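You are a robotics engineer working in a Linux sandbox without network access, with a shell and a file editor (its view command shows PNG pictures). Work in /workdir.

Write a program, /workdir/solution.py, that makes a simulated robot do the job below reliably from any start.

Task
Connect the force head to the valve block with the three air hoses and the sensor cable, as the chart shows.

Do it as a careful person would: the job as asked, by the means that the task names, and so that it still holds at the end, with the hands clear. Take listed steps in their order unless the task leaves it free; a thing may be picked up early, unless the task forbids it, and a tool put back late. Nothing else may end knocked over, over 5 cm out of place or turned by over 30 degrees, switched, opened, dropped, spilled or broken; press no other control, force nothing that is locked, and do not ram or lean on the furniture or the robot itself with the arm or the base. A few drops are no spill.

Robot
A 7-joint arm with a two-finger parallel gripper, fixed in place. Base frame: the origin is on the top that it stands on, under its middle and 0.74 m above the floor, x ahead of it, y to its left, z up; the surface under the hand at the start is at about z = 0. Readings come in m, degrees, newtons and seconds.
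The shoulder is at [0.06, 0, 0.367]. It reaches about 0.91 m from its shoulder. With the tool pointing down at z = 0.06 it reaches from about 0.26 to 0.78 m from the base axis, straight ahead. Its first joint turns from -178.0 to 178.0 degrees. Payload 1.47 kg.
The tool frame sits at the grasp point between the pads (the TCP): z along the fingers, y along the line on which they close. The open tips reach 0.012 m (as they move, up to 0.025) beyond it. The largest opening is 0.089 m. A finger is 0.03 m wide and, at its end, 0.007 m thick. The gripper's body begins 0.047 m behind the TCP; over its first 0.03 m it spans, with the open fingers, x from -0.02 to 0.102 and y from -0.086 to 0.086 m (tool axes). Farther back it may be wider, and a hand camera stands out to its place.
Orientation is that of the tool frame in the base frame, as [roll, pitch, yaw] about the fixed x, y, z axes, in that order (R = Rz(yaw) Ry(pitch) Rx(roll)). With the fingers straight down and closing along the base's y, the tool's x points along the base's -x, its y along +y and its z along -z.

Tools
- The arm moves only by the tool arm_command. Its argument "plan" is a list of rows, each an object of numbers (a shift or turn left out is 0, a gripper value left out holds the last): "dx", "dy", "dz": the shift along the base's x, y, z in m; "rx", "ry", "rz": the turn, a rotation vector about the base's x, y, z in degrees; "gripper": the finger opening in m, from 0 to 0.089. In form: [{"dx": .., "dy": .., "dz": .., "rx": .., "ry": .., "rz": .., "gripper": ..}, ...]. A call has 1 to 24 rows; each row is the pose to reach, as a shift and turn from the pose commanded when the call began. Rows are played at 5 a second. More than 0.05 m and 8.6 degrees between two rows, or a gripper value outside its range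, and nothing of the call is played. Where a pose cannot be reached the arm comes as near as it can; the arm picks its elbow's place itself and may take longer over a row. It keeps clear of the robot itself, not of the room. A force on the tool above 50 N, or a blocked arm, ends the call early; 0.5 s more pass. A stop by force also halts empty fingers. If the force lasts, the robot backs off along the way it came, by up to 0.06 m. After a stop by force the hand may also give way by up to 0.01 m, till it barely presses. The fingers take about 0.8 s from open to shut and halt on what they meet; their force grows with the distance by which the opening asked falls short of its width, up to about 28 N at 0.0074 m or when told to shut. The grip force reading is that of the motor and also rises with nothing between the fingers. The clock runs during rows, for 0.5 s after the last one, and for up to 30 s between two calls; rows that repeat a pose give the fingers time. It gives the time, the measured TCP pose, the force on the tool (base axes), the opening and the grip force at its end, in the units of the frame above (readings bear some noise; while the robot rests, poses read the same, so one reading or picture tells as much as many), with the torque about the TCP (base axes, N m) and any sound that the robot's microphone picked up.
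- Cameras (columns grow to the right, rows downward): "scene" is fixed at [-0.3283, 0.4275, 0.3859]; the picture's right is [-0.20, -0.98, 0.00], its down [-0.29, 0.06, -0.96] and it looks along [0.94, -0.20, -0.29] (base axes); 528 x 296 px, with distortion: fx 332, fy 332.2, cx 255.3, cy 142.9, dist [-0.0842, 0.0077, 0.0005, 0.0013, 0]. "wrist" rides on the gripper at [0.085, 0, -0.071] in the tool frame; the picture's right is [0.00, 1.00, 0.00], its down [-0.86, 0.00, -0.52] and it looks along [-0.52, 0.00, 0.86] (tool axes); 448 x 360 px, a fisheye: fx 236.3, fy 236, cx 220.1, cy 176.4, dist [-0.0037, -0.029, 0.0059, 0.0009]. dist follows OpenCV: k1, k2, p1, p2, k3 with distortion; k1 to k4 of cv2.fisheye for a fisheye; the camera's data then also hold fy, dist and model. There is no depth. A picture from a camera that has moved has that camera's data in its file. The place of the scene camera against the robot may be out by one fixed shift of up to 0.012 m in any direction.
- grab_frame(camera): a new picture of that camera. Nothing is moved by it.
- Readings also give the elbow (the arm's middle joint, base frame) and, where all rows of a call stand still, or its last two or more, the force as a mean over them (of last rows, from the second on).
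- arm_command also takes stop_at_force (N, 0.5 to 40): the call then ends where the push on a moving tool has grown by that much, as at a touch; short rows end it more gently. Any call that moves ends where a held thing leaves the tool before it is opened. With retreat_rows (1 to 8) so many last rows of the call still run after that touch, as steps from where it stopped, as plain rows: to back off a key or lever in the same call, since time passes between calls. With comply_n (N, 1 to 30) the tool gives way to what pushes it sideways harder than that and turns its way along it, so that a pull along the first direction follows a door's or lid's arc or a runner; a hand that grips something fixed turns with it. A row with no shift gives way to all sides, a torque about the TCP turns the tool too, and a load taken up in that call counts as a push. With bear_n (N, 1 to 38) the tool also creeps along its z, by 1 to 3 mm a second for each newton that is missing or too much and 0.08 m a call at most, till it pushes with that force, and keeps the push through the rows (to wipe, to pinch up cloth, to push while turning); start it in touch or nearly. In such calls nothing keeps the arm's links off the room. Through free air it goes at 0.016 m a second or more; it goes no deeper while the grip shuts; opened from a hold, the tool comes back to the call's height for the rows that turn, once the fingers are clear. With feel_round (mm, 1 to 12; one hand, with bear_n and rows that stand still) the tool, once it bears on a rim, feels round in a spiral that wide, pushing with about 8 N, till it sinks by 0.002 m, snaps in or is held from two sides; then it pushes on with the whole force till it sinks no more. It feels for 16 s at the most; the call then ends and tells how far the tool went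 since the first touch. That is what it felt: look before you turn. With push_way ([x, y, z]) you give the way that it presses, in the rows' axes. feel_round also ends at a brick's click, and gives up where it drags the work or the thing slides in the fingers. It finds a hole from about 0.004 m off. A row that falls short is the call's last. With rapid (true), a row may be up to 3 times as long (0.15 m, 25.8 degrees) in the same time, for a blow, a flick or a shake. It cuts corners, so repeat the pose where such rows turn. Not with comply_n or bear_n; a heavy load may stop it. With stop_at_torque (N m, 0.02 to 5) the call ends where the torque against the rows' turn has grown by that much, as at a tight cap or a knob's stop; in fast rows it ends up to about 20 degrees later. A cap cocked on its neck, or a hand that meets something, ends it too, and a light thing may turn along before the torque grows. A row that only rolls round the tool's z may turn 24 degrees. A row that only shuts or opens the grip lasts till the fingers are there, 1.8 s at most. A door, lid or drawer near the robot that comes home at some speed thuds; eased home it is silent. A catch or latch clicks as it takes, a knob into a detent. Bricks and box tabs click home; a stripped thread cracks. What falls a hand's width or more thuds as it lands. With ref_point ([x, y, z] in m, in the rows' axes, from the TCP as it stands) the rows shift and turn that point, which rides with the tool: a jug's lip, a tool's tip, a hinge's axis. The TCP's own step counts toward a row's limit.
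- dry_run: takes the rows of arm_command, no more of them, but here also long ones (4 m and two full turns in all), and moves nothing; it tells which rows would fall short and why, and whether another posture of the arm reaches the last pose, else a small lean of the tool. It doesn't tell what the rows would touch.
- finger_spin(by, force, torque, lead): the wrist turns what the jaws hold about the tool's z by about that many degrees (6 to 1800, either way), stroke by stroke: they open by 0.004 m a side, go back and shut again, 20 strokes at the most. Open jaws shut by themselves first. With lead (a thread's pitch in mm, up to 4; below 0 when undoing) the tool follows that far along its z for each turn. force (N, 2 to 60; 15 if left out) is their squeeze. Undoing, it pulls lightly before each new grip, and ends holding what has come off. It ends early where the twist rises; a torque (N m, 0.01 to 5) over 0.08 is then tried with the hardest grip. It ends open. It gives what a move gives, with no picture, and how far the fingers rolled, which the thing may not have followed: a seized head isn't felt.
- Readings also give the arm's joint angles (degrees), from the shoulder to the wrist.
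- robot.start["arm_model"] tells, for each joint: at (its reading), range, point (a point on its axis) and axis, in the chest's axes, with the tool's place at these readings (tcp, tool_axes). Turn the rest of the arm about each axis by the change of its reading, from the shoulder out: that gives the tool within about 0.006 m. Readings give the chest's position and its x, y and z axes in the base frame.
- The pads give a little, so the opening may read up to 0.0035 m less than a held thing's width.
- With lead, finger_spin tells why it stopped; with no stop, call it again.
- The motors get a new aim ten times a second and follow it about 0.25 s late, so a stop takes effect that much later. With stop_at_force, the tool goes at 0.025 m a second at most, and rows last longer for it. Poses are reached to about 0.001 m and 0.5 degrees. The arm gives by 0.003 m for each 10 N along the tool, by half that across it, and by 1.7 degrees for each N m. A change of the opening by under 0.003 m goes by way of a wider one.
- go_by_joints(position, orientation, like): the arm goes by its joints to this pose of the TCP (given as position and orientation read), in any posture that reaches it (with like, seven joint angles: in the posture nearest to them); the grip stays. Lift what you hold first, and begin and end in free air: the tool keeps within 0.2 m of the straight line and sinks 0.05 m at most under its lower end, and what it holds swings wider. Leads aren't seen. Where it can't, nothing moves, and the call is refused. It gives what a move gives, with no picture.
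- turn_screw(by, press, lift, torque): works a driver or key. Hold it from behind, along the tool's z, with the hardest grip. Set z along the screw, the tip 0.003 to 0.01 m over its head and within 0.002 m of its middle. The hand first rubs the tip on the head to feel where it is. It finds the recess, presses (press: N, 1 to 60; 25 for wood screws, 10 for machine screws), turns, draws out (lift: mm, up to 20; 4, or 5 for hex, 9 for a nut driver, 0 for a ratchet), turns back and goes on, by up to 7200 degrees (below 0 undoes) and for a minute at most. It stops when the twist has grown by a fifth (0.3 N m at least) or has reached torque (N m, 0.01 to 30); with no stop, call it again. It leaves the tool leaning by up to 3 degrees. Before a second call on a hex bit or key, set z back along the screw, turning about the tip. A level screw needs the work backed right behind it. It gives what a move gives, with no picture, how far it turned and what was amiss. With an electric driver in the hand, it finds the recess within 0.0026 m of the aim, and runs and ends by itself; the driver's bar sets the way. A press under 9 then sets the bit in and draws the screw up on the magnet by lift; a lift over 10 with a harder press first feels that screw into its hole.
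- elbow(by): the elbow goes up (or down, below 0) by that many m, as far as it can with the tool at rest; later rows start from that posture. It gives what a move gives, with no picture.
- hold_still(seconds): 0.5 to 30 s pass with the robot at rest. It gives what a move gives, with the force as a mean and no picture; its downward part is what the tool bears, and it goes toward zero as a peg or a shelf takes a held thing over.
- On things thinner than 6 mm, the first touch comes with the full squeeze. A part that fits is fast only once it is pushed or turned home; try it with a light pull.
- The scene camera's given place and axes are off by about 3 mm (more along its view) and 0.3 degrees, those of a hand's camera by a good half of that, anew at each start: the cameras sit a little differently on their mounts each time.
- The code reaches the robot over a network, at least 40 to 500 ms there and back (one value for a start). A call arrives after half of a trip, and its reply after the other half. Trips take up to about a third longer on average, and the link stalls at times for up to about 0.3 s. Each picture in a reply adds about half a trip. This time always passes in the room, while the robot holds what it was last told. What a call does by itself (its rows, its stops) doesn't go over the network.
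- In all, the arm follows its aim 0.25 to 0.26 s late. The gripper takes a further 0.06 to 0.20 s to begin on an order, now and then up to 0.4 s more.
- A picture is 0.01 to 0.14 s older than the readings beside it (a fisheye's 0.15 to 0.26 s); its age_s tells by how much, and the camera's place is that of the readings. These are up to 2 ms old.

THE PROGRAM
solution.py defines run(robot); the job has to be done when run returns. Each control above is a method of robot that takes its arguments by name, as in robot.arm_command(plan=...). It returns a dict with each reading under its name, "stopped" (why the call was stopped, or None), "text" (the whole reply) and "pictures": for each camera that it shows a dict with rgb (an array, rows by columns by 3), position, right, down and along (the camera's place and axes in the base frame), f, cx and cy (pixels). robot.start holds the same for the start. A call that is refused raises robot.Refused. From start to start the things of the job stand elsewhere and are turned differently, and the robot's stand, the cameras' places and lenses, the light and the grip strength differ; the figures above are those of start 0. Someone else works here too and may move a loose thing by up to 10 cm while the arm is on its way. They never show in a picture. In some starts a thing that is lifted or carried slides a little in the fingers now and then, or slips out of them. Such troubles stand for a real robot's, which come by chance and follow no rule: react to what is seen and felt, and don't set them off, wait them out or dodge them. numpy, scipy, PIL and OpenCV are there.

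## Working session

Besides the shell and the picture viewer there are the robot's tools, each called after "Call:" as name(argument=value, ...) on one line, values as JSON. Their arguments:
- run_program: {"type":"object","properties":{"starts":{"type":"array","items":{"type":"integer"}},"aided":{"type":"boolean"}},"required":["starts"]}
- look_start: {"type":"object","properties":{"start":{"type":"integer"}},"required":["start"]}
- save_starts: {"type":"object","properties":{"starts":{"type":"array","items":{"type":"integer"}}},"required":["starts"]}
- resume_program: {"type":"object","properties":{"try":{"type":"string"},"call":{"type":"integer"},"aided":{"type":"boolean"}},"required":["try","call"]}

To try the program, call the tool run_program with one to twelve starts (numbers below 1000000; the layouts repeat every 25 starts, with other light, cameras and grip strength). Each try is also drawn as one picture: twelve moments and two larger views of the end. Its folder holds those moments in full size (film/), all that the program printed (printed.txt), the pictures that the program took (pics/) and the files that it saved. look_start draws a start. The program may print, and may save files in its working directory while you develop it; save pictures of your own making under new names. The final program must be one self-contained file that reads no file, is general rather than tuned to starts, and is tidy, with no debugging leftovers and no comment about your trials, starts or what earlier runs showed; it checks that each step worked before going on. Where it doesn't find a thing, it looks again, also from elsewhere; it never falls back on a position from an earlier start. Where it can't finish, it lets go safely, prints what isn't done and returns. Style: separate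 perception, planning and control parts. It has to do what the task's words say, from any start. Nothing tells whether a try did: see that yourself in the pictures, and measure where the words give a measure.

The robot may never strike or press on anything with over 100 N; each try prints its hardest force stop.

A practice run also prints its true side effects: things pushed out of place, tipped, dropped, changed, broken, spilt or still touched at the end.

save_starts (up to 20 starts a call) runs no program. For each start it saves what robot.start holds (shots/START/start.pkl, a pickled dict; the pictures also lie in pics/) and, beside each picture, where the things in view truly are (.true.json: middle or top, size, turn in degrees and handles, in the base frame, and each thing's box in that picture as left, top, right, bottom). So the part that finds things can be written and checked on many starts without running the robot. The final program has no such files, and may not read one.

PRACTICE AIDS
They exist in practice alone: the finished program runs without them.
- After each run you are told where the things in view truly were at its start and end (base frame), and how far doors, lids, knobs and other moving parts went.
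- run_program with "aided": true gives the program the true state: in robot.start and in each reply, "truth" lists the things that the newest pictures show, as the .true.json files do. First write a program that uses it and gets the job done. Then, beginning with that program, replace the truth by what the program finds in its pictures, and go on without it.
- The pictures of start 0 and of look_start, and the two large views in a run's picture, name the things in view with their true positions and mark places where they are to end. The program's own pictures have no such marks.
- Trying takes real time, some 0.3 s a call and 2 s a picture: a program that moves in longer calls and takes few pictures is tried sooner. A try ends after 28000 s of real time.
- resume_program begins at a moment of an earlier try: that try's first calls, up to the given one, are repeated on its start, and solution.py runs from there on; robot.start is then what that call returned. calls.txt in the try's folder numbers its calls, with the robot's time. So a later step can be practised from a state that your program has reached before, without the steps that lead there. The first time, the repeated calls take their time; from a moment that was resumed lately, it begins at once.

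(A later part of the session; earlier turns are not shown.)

View /workdir/tmp/m.png

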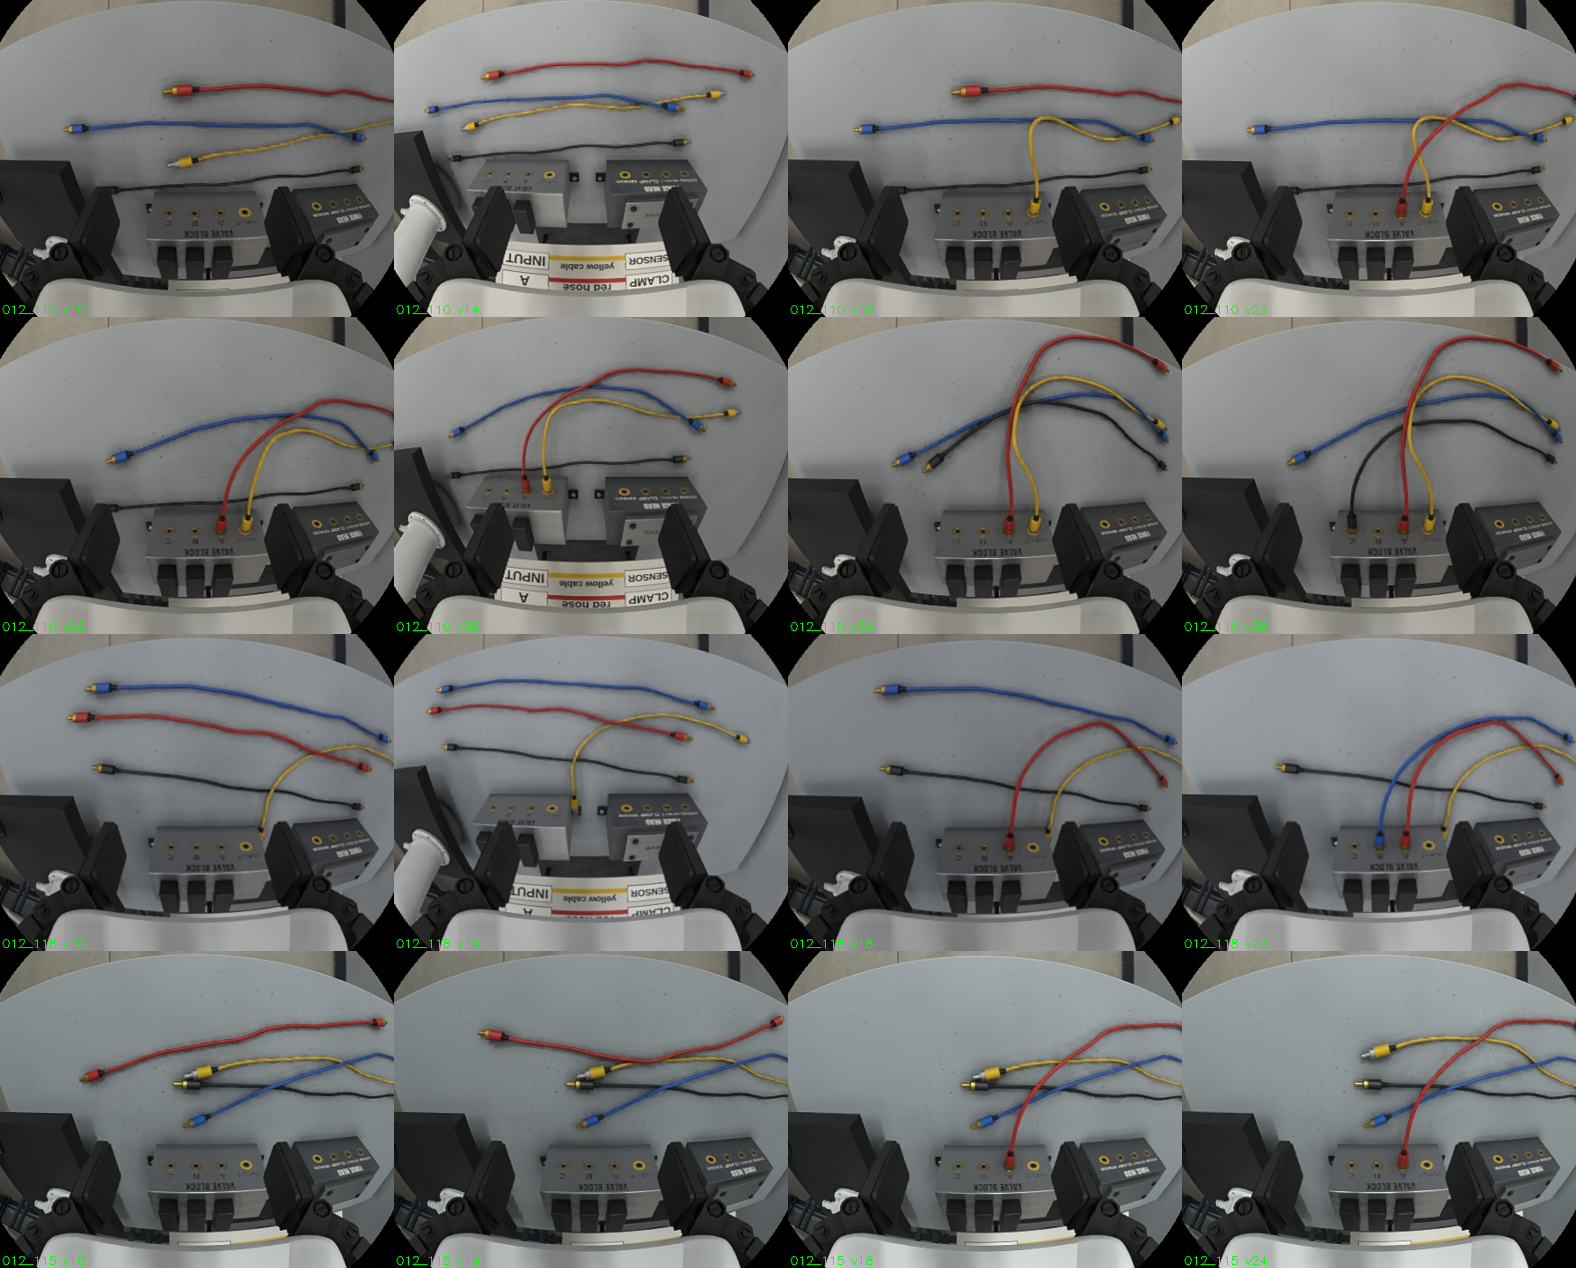

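```bash
cd /workdir; wc -l src/*; cat src/00_head.py src/10_geometry.py src/20_view.py
```

```text
   42 src/00_head.py
  232 src/10_geometry.py
  100 src/20_view.py
  109 src/21_sockets.py
  113 src/22_chart.py
  246 src/23_leads.py
  301 src/30_planning.py
  136 src/40_arm.py
  243 src/50_job.py
 1522 total
"""Hook a force head up to a valve block with three air hoses and a sensor cable.

The program has four parts: geometry, perception (pictures to places), planning
(places to poses) and control (poses to robot calls).  Lengths are in metres and
angles in degrees.  A "lead" is a hose or the cable, with a plug at each end.
"""
import functools
import itertools
from dataclasses import dataclass, field, replace

import cv2
import numpy as np
from scipy import ndimage, optimize
from scipy.spatial.transform import Rotation

COLOURS = ("yellow", "red", "blue", "black")
UP = np.array([0.0, 0.0, 1.0])

# Sizes of the equipment.
SOCKET_PITCH = 0.042
SOCKET_HEIGHT = 0.055
RING_RADII = (0.0062, 0.0105)
BLOCK_HALF_LENGTH = 0.094
BLOCK_DEPTH = 0.095
BLOCK_HEIGHT = 0.11
HOSE_RADIUS = 0.003
HOSE_LENGTH = 0.47
NOSE_RADIUS, PLUG_RADIUS, BOOT_RADIUS = 0.0035, 0.0075, 0.0046
PLUG_AREA = 0.00065
# Where each part of a plug ends, measured back from the tip of its nose.
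NOSE_END, COLLAR_END, BODY_END, BOOT_END = 0.013, 0.019, 0.042, 0.053
BODY_MIDDLE = (COLLAR_END + BODY_END) / 2

# Sizes of the robot.
SHOULDER = np.array([0.06, 0.0, 0.367])
CAMERA_IN_TOOL = np.array([0.085, 0.0, -0.071])
CAMERA_LEAN = 31.1
FINGER_REACH = 0.025
FINGER_HALF_WIDTH = 0.015
FINGER_THICKNESS = 0.007
WIDE_OPEN = 0.089


# ============================================================================
# Geometry
# ============================================================================

def direction(heading):
    """The level unit vector with this heading, or one for each of an array of headings."""
    angle = np.radians(heading)
    return np.stack([np.cos(angle), np.sin(angle), np.zeros_like(angle)], axis=-1)


def heading_of(vector):
    return float(np.degrees(np.arctan2(vector[1], vector[0])))


def wrap(angle, about=0.0):
    """The same angle, within half a turn of `about`."""
    return (angle - about + 180.0) % 360.0 - 180.0 + about


def level(point, z=0.0):
    return np.asarray(point) * [1.0, 1.0, 0.0] + z * UP


def turned(vectors, angles):
    """Level vectors, turned about the vertical."""
    return vectors[..., :1] * direction(angles) + vectors[..., 1:2] * direction(angles + 90)


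def plane_grid(corner, across, down, columns, rows):
    """A rows x columns array of points, one step `across` per column and `down` per row."""
    i, j = np.meshgrid(np.arange(columns), np.arange(rows))
    return corner + i[..., None] * np.asarray(across) + j[..., None] * np.asarray(down)


def filled(corners, count):
    """`count` points on each line between two corners of a solid."""
    first, second = np.triu_indices(len(corners), 1)
    return np.linspace(corners[first], corners[second], count).reshape(-1, 3)


@dataclass
class Pose:
    """A pose of the tool.

    The hand's camera looks toward `heading`.  `tilt` leans the fingers from straight
    down toward the heading and `roll` leans them toward the left of it.  Headings are
    not wrapped, so they also tell which way round the wrist turns.
    """
    position: np.ndarray
    heading: float
    tilt: float = 0.0
    roll: float = 0.0

    @property
    def axes(self):
        turn = Rotation.from_euler("ZXY", [self.heading, self.roll, -self.tilt], degrees=True)
        return turn.as_matrix() @ np.diag([-1.0, 1.0, -1.0])

    def at(self, position):
        return Pose(np.asarray(position, float), self.heading, self.tilt, self.roll)

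    def shifted(self, shift):
        return self.at(self.position + shift)

    def raised_to(self, z):
        return self.at(level(self.position, z))

    def toward(self, other, share):
        def mix(a, b):
            return a + (b - a) * share
        return Pose(mix(self.position, other.position), mix(self.heading, other.heading),
                    mix(self.tilt, other.tilt), mix(self.roll, other.roll))


@dataclass
class Plug:
    """A plug whose nose points toward `heading`, and upward by `pitch`."""
    colour: str
    tip: np.ndarray
    heading: float
    pitch: float = 0.0
    score: float = 0.0

    @property
    def axis(self):
        pitch = np.radians(self.pitch)
        return np.cos(pitch) * direction(self.heading) + np.sin(pitch) * UP

    def point(self, behind_tip):
        return self.tip - behind_tip * self.axis

    @property
    def middle(self):
        return self.point(BODY_MIDDLE)


def hand_parts(opening):
    """The hand as convex clouds of points in the tool's frame: four finger parts, body, camera."""
    def slab(*levels):
        return np.array([(x, y, z) for xs, ys, z in levels for x in xs for y in ys])
    parts = []
    for side in (-1, 1):
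        def across(thickness):
            return side * opening / 2, side * (opening / 2 + thickness)
        narrow, wide = (-FINGER_HALF_WIDTH, FINGER_HALF_WIDTH), (-0.024, 0.024)
        parts += [slab((narrow, across(FINGER_THICKNESS), FINGER_REACH), (narrow, across(0.016), 0.0),
                       (narrow, across(0.016), -0.015)),
                  slab((narrow, across(0.016), -0.015), (narrow, across(0.041), -0.028),
                       (wide, across(0.053), -0.04), (wide, across(0.053), -0.065))]
    body, camera = ((-0.03, 0.03), (-0.066, 0.066)), ((0.0, 0.102), (-0.02, 0.02))
    return parts + [slab((*body, -0.06), (*body, -0.14)), slab((*camera, -0.047), (*camera, -0.1))]


@functools.lru_cache
def hand_points(opening):
    return np.unique(np.vstack([filled(part, 5) for part in hand_parts(opening)]).round(5), axis=0)


@dataclass
class Box:
    """An upright box: a footprint turned by `heading`, from height `low` to `high`.

    The hand keeps `berth` away from it.
    """
    centre: np.ndarray
    heading: float
    half_size: tuple
    low: float
    high: float
    berth: float = 0.005

    def reaching_down(self):
        return replace(self, low=0.0)

    def corners(self):
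        along, across = direction(self.heading), direction(self.heading + 90)
        return np.array([level(self.centre, z) + a * self.half_size[0] * along
                         + b * self.half_size[1] * across
                         for z in (self.low, self.high)
                         for a, b in ((-1, -1), (1, -1), (1, 1), (-1, 1))])

    def distance(self, points):
        """Distance of each point from the box; negative inside."""
        offset = points - self.centre
        beyond = np.stack([np.abs(offset @ direction(self.heading)) - self.half_size[0],
                           np.abs(offset @ direction(self.heading + 90)) - self.half_size[1],
                           np.maximum(self.low - points[..., 2], points[..., 2] - self.high)], -1)
        return np.linalg.norm(np.maximum(beyond, 0), axis=-1) + np.minimum(beyond.max(-1), 0)


ROBOT_PLATE = Box(np.array([-0.01, 0.04, 0.0]), 0.0, (0.146, 0.176), 0.068, 0.10, 0.025)
ROBOT_FOOT = Box(np.array([0.0, 0.04, 0.0]), 0.0, (0.11, 0.11), 0.0, 0.07)


@dataclass
class Block:
    """A block with a row of four sockets; `inward` is the heading of a plug going in."""
    centre: np.ndarray
    inward: float

    @property
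    def outward(self):
        return -direction(self.inward)

    @property
    def right(self):
        """To the right, for someone who faces the sockets."""
        return direction(self.inward - 90)

    def socket(self, index):
        return self.centre + (index - 1.5) * SOCKET_PITCH * self.right

    def boxes(self):
        """The body, and the fittings on top of it, which stand back from the face."""
        middle = level(self.centre) - self.outward * BLOCK_DEPTH / 2
        return [Box(middle, self.inward, (BLOCK_DEPTH / 2, BLOCK_HALF_LENGTH), 0.0, BLOCK_HEIGHT),
                Box(middle - self.outward * 0.008, self.inward,
                    (BLOCK_DEPTH / 2 - 0.008, BLOCK_HALF_LENGTH), 0.0, BLOCK_HEIGHT + 0.032)]


@dataclass(eq=False)
class Port:
    """A socket and the lead it is to take; `side` is -1 on the near block and 1 on the far one."""
    colour: str
    side: int
    mouth: np.ndarray
    inward: float

    def point(self, in_front):
        return self.mouth - in_front * direction(self.inward)

    def __str__(self):
        return f"the {self.colour} lead's plug on the {'near' if self.side < 0 else 'far'} block"


class Bench:
    """The two blocks, their filled ports, and axes that run along them (u) and out from their faces (n)."""

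    def __init__(self, blocks):
        self.blocks = blocks
        self.origin = level(np.mean([block.centre for block in blocks], axis=0))
        self.inward = float(np.mean([block.inward for block in blocks]))
        self.along = direction(self.inward + 90)
        self.outward = -direction(self.inward)
        self.filled = set()

    @property
    def obstacles(self):
        plugs = [Box(port.point(0.02), port.inward, (0.022, 0.009), port.mouth[2] - 0.009, port.mouth[2] + 0.009)
                 for port in self.filled]
        return [box for block in self.blocks for box in block.boxes()] + plugs + [ROBOT_PLATE, ROBOT_FOOT]

    def anchor(self, port):
        """The other port of this port's lead, if that one is filled."""
        return next((other for other in self.filled if other.colour == port.colour), None)

    def hose_height(self, colour, places):
        """How high a lead would be at these places, as it sinks from its sockets to the table."""
        return np.max([np.full(places.shape[:-1], PLUG_RADIUS)] + [
            np.interp(np.linalg.norm(level(places - port.mouth), axis=-1), (0.07, 0.22), (port.mouth[2], 0))
            for port in self.filled if port.colour == colour], axis=0)

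    def point(self, u, n, z=0.0):
        return self.origin + u * self.along + n * self.outward + z * UP

    def u(self, points):
        return (points - self.origin) @ self.along

    def n(self, points):
        return (points - self.origin) @ self.outward


# ============================================================================
# Perception
# ============================================================================

class View:
    """A picture of the hand's fisheye camera, white-balanced, with its place in space.

    `mount` is the error of the camera's mount: a shift and a rotation vector in the
    camera's own axes.  `fingers` are the hand's parts that stand in the picture.
    """

    def __init__(self, picture, mount, fingers):
        self.fingers = fingers
        self.given_origin = np.array(picture["position"], float)
        axes = np.column_stack([picture["right"], picture["down"], picture["along"]])
        self.given_axes = Rotation.from_matrix(axes).as_matrix()
        self.focal = np.array([picture["f"], picture["fy"]])
        self.middle = np.array([picture["cx"], picture["cy"]])
        self.distortion = np.array(picture["dist"][:4], float)
        self.rgb = self._balanced(np.asarray(picture["rgb"], np.float32))
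        self.remount(mount)

    def remount(self, mount):
        self.origin = self.given_origin + self.given_axes @ mount[:3]
        self.axes = self.given_axes @ Rotation.from_rotvec(mount[3:6]).as_matrix()

    @staticmethod
    def _balanced(rgb):
        """Scale the colours so that the grey table reads about (1, 1, 1)."""
        rows, columns = rgb.shape[:2]
        pixels = rgb[:rows * 3 // 5:3, columns // 5:columns * 4 // 5:3].reshape(-1, 3) + 1
        grey = pixels[pixels.min(1) > 0.7 * pixels.max(1)]
        if len(grey) < 100:
            grey = pixels
        brightness = grey.sum(1)
        return rgb / np.median(grey[brightness >= np.median(brightness)], axis=0)

    def _stretch(self, angle):
        return np.polyval(np.r_[self.distortion[::-1], 1.0], angle ** 2)

    def project(self, points):
        local = (np.asarray(points) - self.origin) @ self.axes
        radius = np.hypot(local[..., 0], local[..., 1]) + 1e-12
        angle = np.minimum(np.arctan2(radius, local[..., 2]), 1.5)
        scale = angle * self._stretch(angle) / radius
        return local[..., :2] * scale[..., None] * self.focal + self.middle

    def rays(self, pixels):
        flat = (np.asarray(pixels, float) - self.middle) / self.focal
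        radius = np.linalg.norm(flat, axis=-1, keepdims=True) + 1e-12
        angle = radius
        for _ in range(8):
            angle = radius / self._stretch(angle)
        return np.concatenate([flat / radius * np.sin(angle), np.cos(angle)], -1) @ self.axes.T

    def at_height(self, pixels, z):
        rays = self.rays(pixels)
        return self.origin + rays * ((z - self.origin[2]) / rays[..., 2:])

    def sample(self, image, points, outside=0.0):
        """Values of an image of this view at a two-dimensional array of points."""
        where = self.project(points).astype(np.float32)
        return cv2.remap(image, where, None, cv2.INTER_LINEAR, borderValue=(outside,) * 3)

    def shows(self, points):
        """Which points lie inside the lens's circle and clear of the hand's body."""
        pixels = self.project(points)
        rows, columns = self.rgb.shape[:2]
        return ((pixels.min(-1) >= 1) & (pixels[..., 0] <= columns - 2)
                & (pixels[..., 1] <= rows * 0.86)
                & (np.linalg.norm((pixels - self.middle) / self.focal, axis=-1) < 0.98))

    def clear_of(self, solids):
        """The mask of the usable pixels that none of these convex clouds of points covers."""
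        rows, columns = self.rgb.shape[:2]
        pixels = plane_grid(np.zeros(2), (1, 0), (0, 1), columns, rows)
        mask = self.shows(self.origin + self.rays(pixels)).astype(np.uint8)
        for solid in solids:
            points = filled(solid, 7)
            points = points[(points - self.origin) @ self.axes[:, 2] > 0]
            if len(points):
                cv2.fillConvexPoly(mask, cv2.convexHull(self.project(points).round().astype(np.int32)), 0)
        return mask > 0


def peak_of(scores):
    """The highest score of a map and its (column, row), to a fraction of a cell.

    A peak on the map's edge is no peak: its place is None.
    """
    row, column = np.unravel_index(np.argmax(scores), scores.shape)
    if not (0 < row < scores.shape[0] - 1 and 0 < column < scores.shape[1] - 1):
        return scores[row, column], None

    def offset(before, top, after):
        return 0.5 * (before - after) / min(before - 2 * top + after, -1e-9)
    return scores[row, column], np.array([column + offset(*scores[row, column - 1:column + 2]),
                                          row + offset(*scores[row - 1:row + 2, column])])
```

```bash
cd /workdir; cat src/23_leads.py
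```

```text
# ---- Plugs and hoses -------------------------------------------------------

def materials(rgb):
    """How well each pixel fits each lead's colour, brass and steel, from 0 to 1."""
    fits = {colour: 1.15 * colour_strength(rgb, colour) for colour in ("red", "blue", "yellow")}
    fits["black"] = (0.74 - rgb.max(-1) - 2.0 * np.maximum(np.ptp(rgb, axis=-1) - 0.08, 0)) / 0.42
    fits["brass"] = 1.5 * fits["yellow"]
    fits["steel"] = 0.55 * (1 - fits["yellow"])
    return {name: np.clip(fit, 0, 1).astype(np.float32) for name, fit in fits.items()}


class PlugFit:
    """Matches the shape of a plug to the pixels of a view around a first guess."""

    def __init__(self, view, fits, usable, guess, reach):
        self.view = view
        middle = guess.point(BOOT_END / 2)
        self.pixel_size = np.linalg.norm(middle - view.origin) / view.focal[0]
        rows, columns = np.nonzero(usable)
        pixels = np.column_stack([columns, rows])
        near = np.linalg.norm(pixels - view.project(middle), axis=1) < reach / self.pixel_size
        self.rays = view.rays(pixels[near])
        metal = "steel" if guess.colour == "yellow" else "brass"
        self.parts = [(0.0, NOSE_END, NOSE_RADIUS), (NOSE_END, COLLAR_END, PLUG_RADIUS),
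                      (COLLAR_END, BODY_END, PLUG_RADIUS), (BODY_END, BOOT_END, BOOT_RADIUS),
                      (BOOT_END, BOOT_END + 0.008, HOSE_RADIUS)]
        self.fits = np.array([fits[name][rows[near], columns[near]]
                              for name in (metal, metal, guess.colour, "black", guess.colour)])

    def cover(self, plug):
        """How much of each pixel shows each of the plug's parts."""
        back, eye = -plug.axis, self.view.origin - plug.tip
        slope = self.rays @ back
        sine = np.sqrt(np.maximum(1 - slope ** 2, 1e-6))
        miss = np.abs(self.rays @ np.cross(back, eye)) / sine
        station = (eye @ back - slope * (self.rays @ eye)) / sine ** 2
        covers, free = np.zeros(self.fits.shape), 1.0
        for k in np.argsort([abs(start + end - 2 * eye @ back) for start, end, _ in self.parts]):
            start, end, radius = self.parts[k]
            bulge = np.sqrt(np.maximum(radius ** 2 - miss ** 2, 0)) * np.abs(slope)
            margins = np.array([radius - miss, np.minimum(station - start, end - station) * sine + bulge])
            covers[k] = np.minimum(np.clip(0.5 + margins / (1.5 * self.pixel_size), 0, 1).prod(0), free)
            free = free - covers[k]
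        return covers

    def score(self, plug):
        """About 1 where all of a plug's outline matches, and below 0 where none does."""
        return np.sum(self.cover(plug) * (2 * self.fits - 1)) * self.pixel_size ** 2 / PLUG_AREA

    def shares(self, plug):
        """How well the pixels of the plug's metal, body and boot match, each from 0 to 1."""
        cover = self.cover(plug)
        return [np.sum(cover[k] * self.fits[k]) / (np.sum(cover[k]) + 3.0) for k in (slice(2), 2, 3)]

    def best(self, plug_of, steps, spreads=np.inf):
        """The best match among plug_of(values), starting from values of zero."""
        def cost(values):
            return 0.01 * np.sum((values / spreads) ** 2) - self.score(plug_of(values))
        simplex = np.vstack([np.zeros(len(steps)), np.diag(steps)])
        values = optimize.minimize(cost, simplex[0], method="Nelder-Mead", options={
            "initial_simplex": simplex, "xatol": np.inf, "fatol": 2e-4}).x
        plug = plug_of(values)
        plug.score = self.score(plug)
        return plug


@dataclass
class End:
    """A loose end of a lead: its plug, if seen, and its hose from there on as points."""
    plug: Plug
    hose: np.ndarray

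    @property
    def heading(self):
        return self.plug.heading if self.plug else heading_of(self.hose[0] - self.hose[3])

    @property
    def middle(self):
        """Where the plug is, or else where it should be."""
        return self.plug.middle if self.plug else self.hose[0] + (BOOT_END - BODY_MIDDLE) * direction(self.heading)

    @property
    def course(self):
        """Points all along the lead; what is not seen of it is taken to run straight on."""
        unseen = max(HOSE_LENGTH - TableMap.STEP * (len(self.hose) - 1), 0) + BOOT_END
        onward = direction(heading_of(self.hose[-1] - self.hose[-12:][0]))
        return np.vstack([self.middle, self.hose, self.hose[-1] + unseen * onward])


class TableMap:
    """What one view shows of the table in front of the blocks, mapped from above."""

    CELL, STEP = 0.0015, 0.008

    def __init__(self, view, bench):
        self.view, self.bench = view, bench
        self.usable = view.clear_of([box.corners() for box in bench.obstacles] + view.fingers)
        self.fits = materials(view.rgb / self._light()[..., None])
        self.corner = bench.point(-0.48, 0.40, PLUG_RADIUS)
        self.grid = plane_grid(self.corner, self.CELL * bench.along, -self.CELL * bench.outward, 660, 330)
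        self.seen = view.sample(self.usable.astype(np.float32), self.grid) > 0.99
        self.maps = {colour: view.sample(self.fits[colour] * self.usable,
                                         level(self.grid, bench.hose_height(colour, self.grid)[..., None]))
                     for colour in COLOURS}

    def _light(self):
        """The brightness of the bare table at each pixel, shadows included."""
        size = 2 * round(0.018 * self.view.focal[0] / self.view.origin[2]) + 1
        bright = cv2.GaussianBlur(self.view.rgb.min(-1), (0, 0), 1.0)
        closed = cv2.morphologyEx(bright, cv2.MORPH_CLOSE, np.ones((size, size), np.uint8))
        return np.clip(cv2.blur(closed, (size // 2, size // 2)), 0.45, 1.3)

    def _blurred(self, image, blur):
        return cv2.GaussianBlur(image.astype(np.float32), (0, 0), blur / self.CELL)

    def _peaks(self, image, least, count):
        """The places of a map's highest peaks."""
        for _ in range(count):
            peak = np.unravel_index(np.argmax(image), image.shape)
            if image[peak] < least:
                return
            yield self.grid[peak]
            image = image * (np.linalg.norm(self.grid - self.grid[peak], axis=-1) > 0.022)

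    def read(self, image, points):
        """Values of a map where the camera sees these points."""
        eye = self.view.origin
        offset = eye + (points - eye) * (eye[2] - PLUG_RADIUS) / (eye[2] - points[..., 2:]) - self.corner
        cells = np.stack([-offset @ self.bench.outward, offset @ self.bench.along]) / self.CELL
        return ndimage.map_coordinates(image, cells, order=1, output=np.float32)

    def clutter(self, colour, blur=0.0005):
        """A map of the leads other than this one."""
        return self._blurred(np.max([self.maps[c] for c in COLOURS if c != colour], axis=0) > 0.5, blur)

    def trace(self, colour, places, headings, length):
        """Follow a hose by a beam search from the best of these starts; its points and score."""
        hose, covered = self.maps[colour], np.maximum(self.clutter(colour), ~self.seen)
        turns = np.array([-14.0, -7.0, -3.0, 0.0, 3.0, 7.0, 14.0])
        paths, headings = level(places, HOSE_RADIUS)[:, None], np.asarray(headings, float)
        scores, best = np.zeros(len(paths)), (paths[0], 0.0)
        for _ in range(round(length / self.STEP)):
            parents = np.repeat(np.arange(len(paths)), len(turns))
            headings = (headings[:, None] + turns).ravel()
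            step, aside = self.STEP * direction(headings), 0.011 * direction(headings + 90)
            places = paths[parents, -1] + step
            between = places - step / 2
            gains = ((self.read(hose, places) + self.read(hose, between)) / 2 - 0.2
                     - (self.read(hose, between + aside) + self.read(hose, between - aside)) / 2)
            gains = np.where(self.read(covered, between) > 0.5, np.maximum(gains, -0.08), gains)
            scores = (scores[:, None] - 0.0008 * turns ** 2).ravel() + gains
            order = np.argsort(-scores)
            cells = np.column_stack([places[order, :2] / 0.002, headings[order] / 8]).round()
            keep = order[np.sort(np.unique(cells, axis=0, return_index=True)[1])[:150]]
            paths = np.concatenate([paths[parents[keep]], places[keep, None]], axis=1)
            headings, scores = headings[keep], scores[keep]
            if scores[0] > best[1]:
                best = (paths[0], scores[0])
            elif scores[0] < best[1] - 1.2:
                break
        return best

    def find_hose(self, colour):
        """The longest stretch of this colour's hose, as points; None if there is none."""
        ridges = self._blurred(self.maps[colour], 0.002) - self._blurred(self.maps[colour], 0.007)
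        around, found = np.arange(0, 360, 10), [(None, 3.0)]
        for seed in self._peaks(ridges, 0.1, 8):
            half, _ = self.trace(colour, np.tile(seed, (len(around), 1)), around, HOSE_LENGTH)
            if len(half) > 2:
                found.append(self.trace(colour, half[-1:], [heading_of(half[-3] - half[-1])], HOSE_LENGTH))
        return max(found, key=lambda trace: trace[1])[0]

    def hose_near(self, colour, place, heading):
        """The place and heading of the hose that runs near `place`; None if there is none."""
        starts = [(place - 3 * self.STEP * direction(heading) + aside * direction(heading + 90), heading + turn)
                  for aside in np.arange(-0.02, 0.0201, 0.001) for turn in (-20, 0, 20)]
        points, score = self.trace(colour, *map(np.array, zip(*starts)), 6 * self.STEP)
        if len(points) < 6 or score < 1.0:
            return None
        return points[2:5].mean(0), wrap(heading_of(points[5] - points[1]), heading)

    def find_ends(self, colour):
        """The ends of this lead whose plugs are seen lying on the table, the best match first."""
        blobs = self._blurred(self.maps[colour], 0.005)
        if colour == "black":
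            blobs *= self._blurred(self.maps["yellow"], 0.01) > 0.004
        ends = []
        found = filter(None, (self._end_at(colour, peak) for peak in self._peaks(blobs, 0.45, 8)))
        for end in sorted(found, key=lambda end: -end.plug.score):
            if all(np.linalg.norm(end.plug.middle - other.plug.middle) > 0.013 for other in ends):
                ends.append(end)
        return ends[:2]

    def _end_at(self, colour, middle):
        """The plug whose body lies near `middle`, with its hose; None if it is no plug."""
        def lying(place, heading):
            return Plug(colour, place + BODY_MIDDLE * direction(heading), wrap(heading))
        around = np.arange(0, 360, 6)
        tail, _ = self.trace(colour, middle + 0.022 * direction(around), around, 0.07)
        if len(tail) < 3:
            return None
        ahead = heading_of(middle - tail[1])
        fit = PlugFit(self.view, self.fits, self.usable, lying(middle, ahead), 0.05)
        guess = max((lying(middle + shift * direction(ahead), ahead + turn)
                     for turn in (-24, -12, 0, 12, 24) for shift in (-0.003, 0, 0.004)), key=fit.score)
        plug = fit.best(lambda v: lying(guess.middle + [v[0], v[1], 0], guess.heading + v[2]),
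                        (0.002, 0.002, 8.0), np.array([0.01, 0.01, 15.0]))
        metal, body, _ = fit.shares(plug)
        if plug.score < 0.0 or body < 0.55 or (colour == "black" and metal < 0.25):
            return None
        hose, _ = self.trace(colour, plug.point(BOOT_END)[None], [plug.heading + 180], HOSE_LENGTH)
        return End(plug, hose) if len(hose) > 3 else None


def plug_between_fingers(view, expected, on_table):
    """The plug between the fingers, which may have slid and tipped from where it is expected.

    One view does not tell how far off it is: it is taken to have slid along the table if it
    lies there, and otherwise across the line of sight.
    """
    fit = PlugFit(view, materials(view.rgb), view.clear_of(view.fingers), expected, 0.05)
    aside = direction(expected.heading + 90)
    way = np.cross(aside, UP if on_table else view.origin - expected.middle)
    way /= np.linalg.norm(way)

    def moved(slide, pitch, sideways=0.0, turn=0.0):
        plug = Plug(expected.colour, np.zeros(3), expected.heading + turn, pitch)
        plug.tip = expected.middle + slide * way + sideways * aside + BODY_MIDDLE * plug.axis
        return plug
    slide, pitch = max(itertools.product(np.linspace(-0.018, 0.018, 25), range(-30, 31, 6)), key=lambda guess:
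                       fit.score(moved(*guess)) - 2 * abs(guess[0]) - 0.006 * abs(guess[1] - expected.pitch))
    return fit.best(lambda v: moved(slide + v[0], pitch, v[1], v[2]), (0.001, 0.001, 2.0),
                    np.array([0.01, 0.003, 6.0] if on_table else [0.01, 0.001, 1.5]))


def sits_in(view, port):
    """Whether the view shows a plug of the port's colour standing out of its socket."""
    home = Plug(port.colour, port.point(-NOSE_END), port.inward)
    fit = PlugFit(view, materials(view.rgb), view.clear_of(view.fingers), home, 0.04)
    fit.fits[0] = 0.5
    plug = fit.best(lambda v: Plug(port.colour, port.point(v[0] - NOSE_END) + v[1] * direction(port.inward + 90),
                                   port.inward), (0.002, 0.001), np.array([0.004, 0.002]))
    LOG('sits', port.colour, port.side, plug.score, (plug.tip - home.tip) * 1000, fit.shares(plug))
    return plug.score > 0.2 and np.linalg.norm(plug.tip - home.tip) < 0.005
```

```bash
cd /workdir; cat src/30_planning.py
```

```text
# ============================================================================
# Planning
# ============================================================================

PARK = Pose(np.array([0.38, 0.28, 0.42]), -75.0)
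SEARCH_POSES = [Pose(np.array([0.42, 0.30, 0.25]), -75.0, 20.0),
                Pose(np.array([0.38, 0.28, 0.28]), -45.0, 20.0),
                Pose(np.array([0.48, 0.28, 0.28]), -105.0, 15.0)]
GRIP_STATION = 0.035
RUN_INS = (0.0, -0.008, 0.01, 0.02, 0.03, 0.04, 0.05, 0.06)
CARRY_HEIGHT, TRAVEL_HEIGHT = 0.11, 0.18
PLUG_OPENING, HOSE_OPENING = 0.024, 0.018
SAFE_OUT, FARTHEST_OUT = 0.21, 0.28


def aim(target, heading, tilt, distance, above=0.0):
    """The pose whose camera sees `target` at this distance, `above` degrees off its axis."""
    pose = Pose(np.zeros(3), heading, tilt)
    lean = np.radians(tilt + CAMERA_LEAN - above)
    sight = np.sin(lean) * direction(heading) - np.cos(lean) * UP
    return pose.at(target - distance * sight - pose.axes @ CAMERA_IN_TOOL)


def label_pose(block, attempt):
    return aim(block.centre, block.inward + (0, -8, 8)[attempt], 36, 0.19 - 0.01 * attempt, 8)


def calibration_poses(bench):
    near, far = bench.blocks
    return [aim(near.centre, near.inward - 42, 12, 0.25), label_pose(near, 0), label_pose(far, 0),
            aim(far.centre, far.inward + 42, 12, 0.25), Pose(bench.point(0, 0.08, 0.17), bench.inward)]


def chart_route(bench, attempt):
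    """Poses that rise in front of the chart and then look down on it."""
    return [Pose(bench.point(0, 0.05, 0.42), bench.inward, 15),
            Pose(bench.point((0, -0.02, 0.02)[attempt], -0.08, 0.50 - 0.01 * attempt), bench.inward, 30)]


def table_poses(bench, side, attempt=0):
    """Poses for looking at the table: this side of it, all of it, and the other side."""
    aside = (0.0, 0.04, -0.04)[attempt % 3]
    return [Pose(bench.point(u + aside * side, n + abs(aside), z), bench.inward)
            for u, n, z in ((0.16 * side, 0.17, 0.22), (0, 0.15, 0.30), (-0.16 * side, 0.17, 0.22))]


def inspection_poses(block):
    return [Pose(level(block.centre + out * block.outward + aside * block.right, 0.17), block.inward)
            for out, aside in ((0.04, 0.0), (0.08, 0.04), (0.08, -0.04))]


def ports_of(bench, wiring):
    return [Port(colour, side, block.socket(wiring[colour][k]), block.inward)
            for k, (side, block) in enumerate(zip((-1, 1), bench.blocks)) for colour in COLOURS]


def can_take(bench, pose, opening, margin=0.0):
    """Whether the hand can come straight down to this pose, with `margin` to spare."""
    offset = level(pose.position - SHOULDER)
    wrist_turn = heading_of(offset) - pose.heading
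    if not (0.2 + margin < np.linalg.norm(offset) < 0.715 - 1.5 * margin
            and 5 + 600 * margin < wrist_turn < 350 - 600 * margin):
        return False
    points = hand_points(opening) @ pose.axes.T + pose.position
    return all(box.distance(level(pose.position, box.low)) > 0.2
               or box.reaching_down().distance(points).min() > box.berth + margin for box in bench.obstacles)


@dataclass
class Grasp:
    """A grip on a lead, `station` behind its tip; the lead runs to its tip along `facing`.

    The fingers land `run_in` nearer the tip and slide back along the table, which sweeps
    off any other lead that crosses there.
    """
    pose: Pose
    facing: float
    station: float
    run_in: float = 0.0

    @property
    def on_plug(self):
        return self.station < BOOT_END

    @property
    def opening(self):
        return PLUG_OPENING if self.on_plug else HOSE_OPENING

    @property
    def landing(self):
        return self.pose.shifted(self.run_in * direction(self.facing))

    def has_room(self, bench, margin=0.0):
        return bench.n(self.pose.position) < FARTHEST_OUT + 0.01 - margin and all(
            can_take(bench, pose, self.opening, margin) for pose in (self.pose, self.landing))

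    def crowding(self, table, clutter):
        """The share of the fingers' landing places that other leads take up."""
        asides = np.linspace((PLUG_RADIUS if self.on_plug else HOSE_RADIUS) + 0.003,
                             self.opening / 2 + FINGER_THICKNESS, 6)
        offsets = np.array([(x, side * y, 0) for x in np.linspace(-0.018, 0.018, 15)
                            for y in asides for side in (-1, 1)]) @ self.pose.axes.T
        return table.read(clutter, level(self.landing.position + offsets, HOSE_RADIUS)).mean()

    @property
    def effort(self):
        if self.on_plug:
            return 0.15 + 6 * abs(self.run_in) if self.run_in else 0.0
        twist = self.pose.heading - self.facing
        return 1.0 + 6 * self.station + abs(twist) / 1800 + abs(wrap(2 * twist)) / 80

    def cost(self, table, clutter):
        return self.effort + 30 * self.crowding(table, clutter)


@dataclass
class Record:
    """What has been tried for one port: where grips failed, and where its plug was laid."""
    failed: list = field(default_factory=list)
    laid: list = field(default_factory=list)
    attempts: int = 0


@dataclass
class Sighting:
    """The loose end that belongs in a port, and the map in which it was found."""
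    port: Port
    end: End
    table: TableMap


@dataclass
class Step:
    """One thing to do for a port: a grip, and where to lay the lead if it is a grip on its hose."""
    port: Port
    grasp: Grasp
    rest: Grasp = None
    plug_place: np.ndarray = None


def natural_heading(port, heading):
    """The heading of a loose end, counted so that turning it to its port leaves no loop."""
    return wrap(heading, port.inward + 90 * port.side)


def sight(port, table):
    """The sighting of this port's loose end; None if the map does not show its lead."""
    anchor, ends = table.bench.anchor(port), table.find_ends(port.colour)
    if len(ends) == 1 and not anchor:
        ends.append(End(None, ends[0].hose[::-1]))
    elif not ends:
        hose = table.find_hose(port.colour)
        if hose is None:
            return None
        ends = [End(None, hose), End(None, hose[::-1])]
    return Sighting(port, max(ends, key=lambda end: np.linalg.norm(end.hose[0] - anchor.mouth) if anchor
                              else port.side * table.bench.u(end.hose[0])), table)


def plug_grasps(plug, port):
    heading = natural_heading(port, plug.heading)
    pose = Pose(level(plug.point(GRIP_STATION), FINGER_REACH), heading)
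    return [Grasp(pose, heading, GRIP_STATION, run_in) for run_in in RUN_INS]


def hose_grasps(hose, port):
    """Grips all along a hose, with the hand either way round, and square or a little askew."""
    for k in range(3, min(len(hose) - 2, 48)):
        facing = natural_heading(port, heading_of(hose[k - 2] - hose[k + 2]))
        for flip, skew in itertools.product((0, -180, 180), (0, -11, 11)):
            yield Grasp(Pose(level(hose[k], FINGER_REACH), facing + flip + skew), facing,
                        BOOT_END + k * TableMap.STEP)


def seen_again(grasp, table, port):
    """The same grip as a closer view shows it; None if the lead has gone or there is no room."""
    place, grasps = grasp.pose.position, []
    if grasp.on_plug:
        grasps = [seen for end in table.find_ends(port.colour) for seen in plug_grasps(end.plug, port)]
    elif found := table.hose_near(port.colour, place, grasp.pose.heading):
        point, heading = found
        facing = grasp.facing + wrap(2 * (heading - grasp.facing)) / 2
        grasps = [Grasp(Pose(level(point + shift * direction(facing), FINGER_REACH), heading + skew),
                        facing, grasp.station + abs(shift))
                  for skew in (0, -6, 6, -12, 12) for shift in (0, -0.005, 0.005)]
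    clutter = table.clutter(port.colour)
    return min((seen for seen in grasps if np.linalg.norm(seen.pose.position - place) < 0.05
                and abs(seen.facing - grasp.facing) < 40 and seen.has_room(table.bench, -0.003)),
               key=lambda seen: seen.cost(table, clutter), default=None)


def relaying(grasp, sighting, record):
    """The step that lays a lead, held by its hose, so that its plug is easy to take; or None.

    The hoses are stiff: the whole lead follows the hand, and pushes on the others.  So the move
    is kept short, and must not send a loose lead toward the table's edge.
    """
    port, end, table = sighting.port, sighting.end, sighting.table
    bench, held = table.bench, level(grasp.pose.position)
    u, n, turns = (values.ravel() for values in np.meshgrid(
        np.arange(-0.345, 0.346, 0.015), np.arange(0.07, 0.251, 0.015), np.arange(-120, 121, 15)))
    plugs = bench.point(u[:, None], n[:, None], HOSE_RADIUS)
    places = plugs + turned(held - end.middle, turns)
    facings = grasp.facing + wrap(end.heading - grasp.facing) + turns
    slants = port.side * (facings - port.inward)
    allowed = ((slants > 15) & (slants < 120) & (bench.n(places) > 0.05) & (bench.n(places) < FARTHEST_OUT)
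               & (np.abs(turns) <= max(15, 120 * (0.1 / grasp.station) ** 2)))
    clutter = table.clutter(port.colour, blur=0.014)
    costs = (12 * table.read(clutter, plugs) + 4 * table.read(clutter, places)
             + 4 * np.linalg.norm(level(places - held), axis=1) + 3 * np.maximum((places - held) @ bench.outward, 0)
             + np.abs(turns) / 200 + np.abs(slants - 75) / 400
             + sum(np.linalg.norm(level(plugs - spot), axis=1) < 0.03 for spot in record.failed + record.laid))
    margin = 0.015 + 0.15 * max(grasp.station - 0.1, 0) + 0.008 * len(record.laid)
    if anchor := bench.anchor(port):
        free_length = HOSE_LENGTH - (grasp.station - BOOT_END)
        allowed &= np.linalg.norm(places - anchor.point(BOOT_END - NOSE_END), axis=1) < free_length - 0.04
        costs += 3 * np.maximum(bench.n(places) - 0.17, 0)
        margin += 0.01
    else:
        course = end.course[::-6]
        outermost = bench.n(places[:, None] + turned(course - held, 0.6 * turns[:, None])).max(1)
        costs += 30 * np.maximum(outermost - max(bench.n(course).max(), SAFE_OUT), 0)
    for k in np.flatnonzero(allowed)[np.argsort(costs[allowed])]:
        rest = Grasp(Pose(level(places[k], FINGER_REACH), grasp.pose.heading + turns[k]),
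                     grasp.facing + turns[k], grasp.station)
        if (can_take(bench, Pose(level(plugs[k], FINGER_REACH), facings[k]), PLUG_OPENING, min(margin, 0.04))
                and rest.has_room(bench)):
            return Step(port, grasp, rest, plugs[k])
    return None


def step_for(sighting, record):
    """The easiest step for a loose end, and how much harder other leads make it; or None."""
    port, end, table = sighting.port, sighting.end, sighting.table
    clutter = table.clutter(port.colour)

    def cost(grasp):
        return grasp.cost(table, clutter) + 2 * sum(
            np.linalg.norm(level(grasp.pose.position - spot)) < 0.02 for spot in record.failed)
    grasps = [*(plug_grasps(end.plug, port) if end.plug else []), *hose_grasps(end.hose, port)]
    grasps = [grasp for grasp in grasps if grasp.has_room(table.bench)]
    for grasp in sorted(grasps, key=cost)[:40]:
        if step := Step(port, grasp) if grasp.on_plug else relaying(grasp, sighting, record):
            return step, min(cost(grasp) - min(other.effort for other in grasps), 1.2)
    return None


def hindrance(port, other, bench):
    """How much a hose coming out of this port would be in the way of another loose end."""
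    u = bench.u(port.mouth)
    corners = [bench.point(u - port.side * inward, n) for inward, n in ((0, 0.02), (0, 0.12), (0.04, 0.19), (0.13, 0.23))]
    arch = np.vstack([np.linspace(first, second, 10) for first, second in zip(corners, corners[1:])])
    under = np.linalg.norm(level(other.end.course[:, None] - arch), axis=-1).min(1) < 0.03
    if under[0]:
        return 0.9
    return 0.45 * (under.any() and abs(bench.u(other.port.mouth)) < abs(u))


def next_step(sightings, records):
    """The step to do next on one block; None if there is none.

    The block is filled from the inside outward, unless that would bury another plug, another
    lead is in the way, or a loose lead lies near the table's edge.
    """
    choices = []
    for sighting in sightings:
        port, bench = sighting.port, sighting.table.bench
        if found := step_for(sighting, records[port]):
            step, cost = found
            cost += abs(bench.u(port.mouth)) + 0.3 * len(records[port].failed) + sum(
                hindrance(port, other, bench) for other in sightings if other is not sighting)
            if not bench.anchor(port):
                cost -= 12 * np.clip(bench.n(sighting.end.course).max() - SAFE_OUT - 0.02, 0, 0.12)
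            LOG('   option', port.colour, cost, found[1], sighting.end.plug, step.grasp, step.rest)
            choices.append((cost, step))
    return min(choices, key=lambda choice: choice[0])[1] if choices else None


def carry_route(bench, start, goal):
    """Poses that lift a lead and carry it, clear of the blocks, to above the goal."""
    def out_front(pose):
        return pose.raised_to(CARRY_HEIGHT).shifted(max(0.055 - bench.n(pose.position), 0) * bench.outward)
    return [start.raised_to(CARRY_HEIGHT), out_front(start), out_front(goal)]


def pose_at_port(port, tool, plug, gap):
    """The pose that holds the plug, as `tool` now does, `gap` in front of its socket."""
    tip_in_tool = (plug.tip - tool.position) @ tool.axes
    pose = Pose(np.zeros(3), tool.heading + wrap(port.inward - plug.heading, port.inward - tool.heading),
                float(np.clip(tool.tilt - plug.pitch, -8, 20)))
    return pose.at(port.point(gap) - pose.axes @ tip_in_tool)


def carried(plug, tool, new_tool):
    """The held plug after the tool has gone from one pose to another."""
    turn = new_tool.axes @ tool.axes.T
    axis = turn @ plug.axis
    return Plug(plug.colour, new_tool.position + turn @ (plug.tip - tool.position),
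                heading_of(axis), float(np.degrees(np.arcsin(axis[2]))))
```

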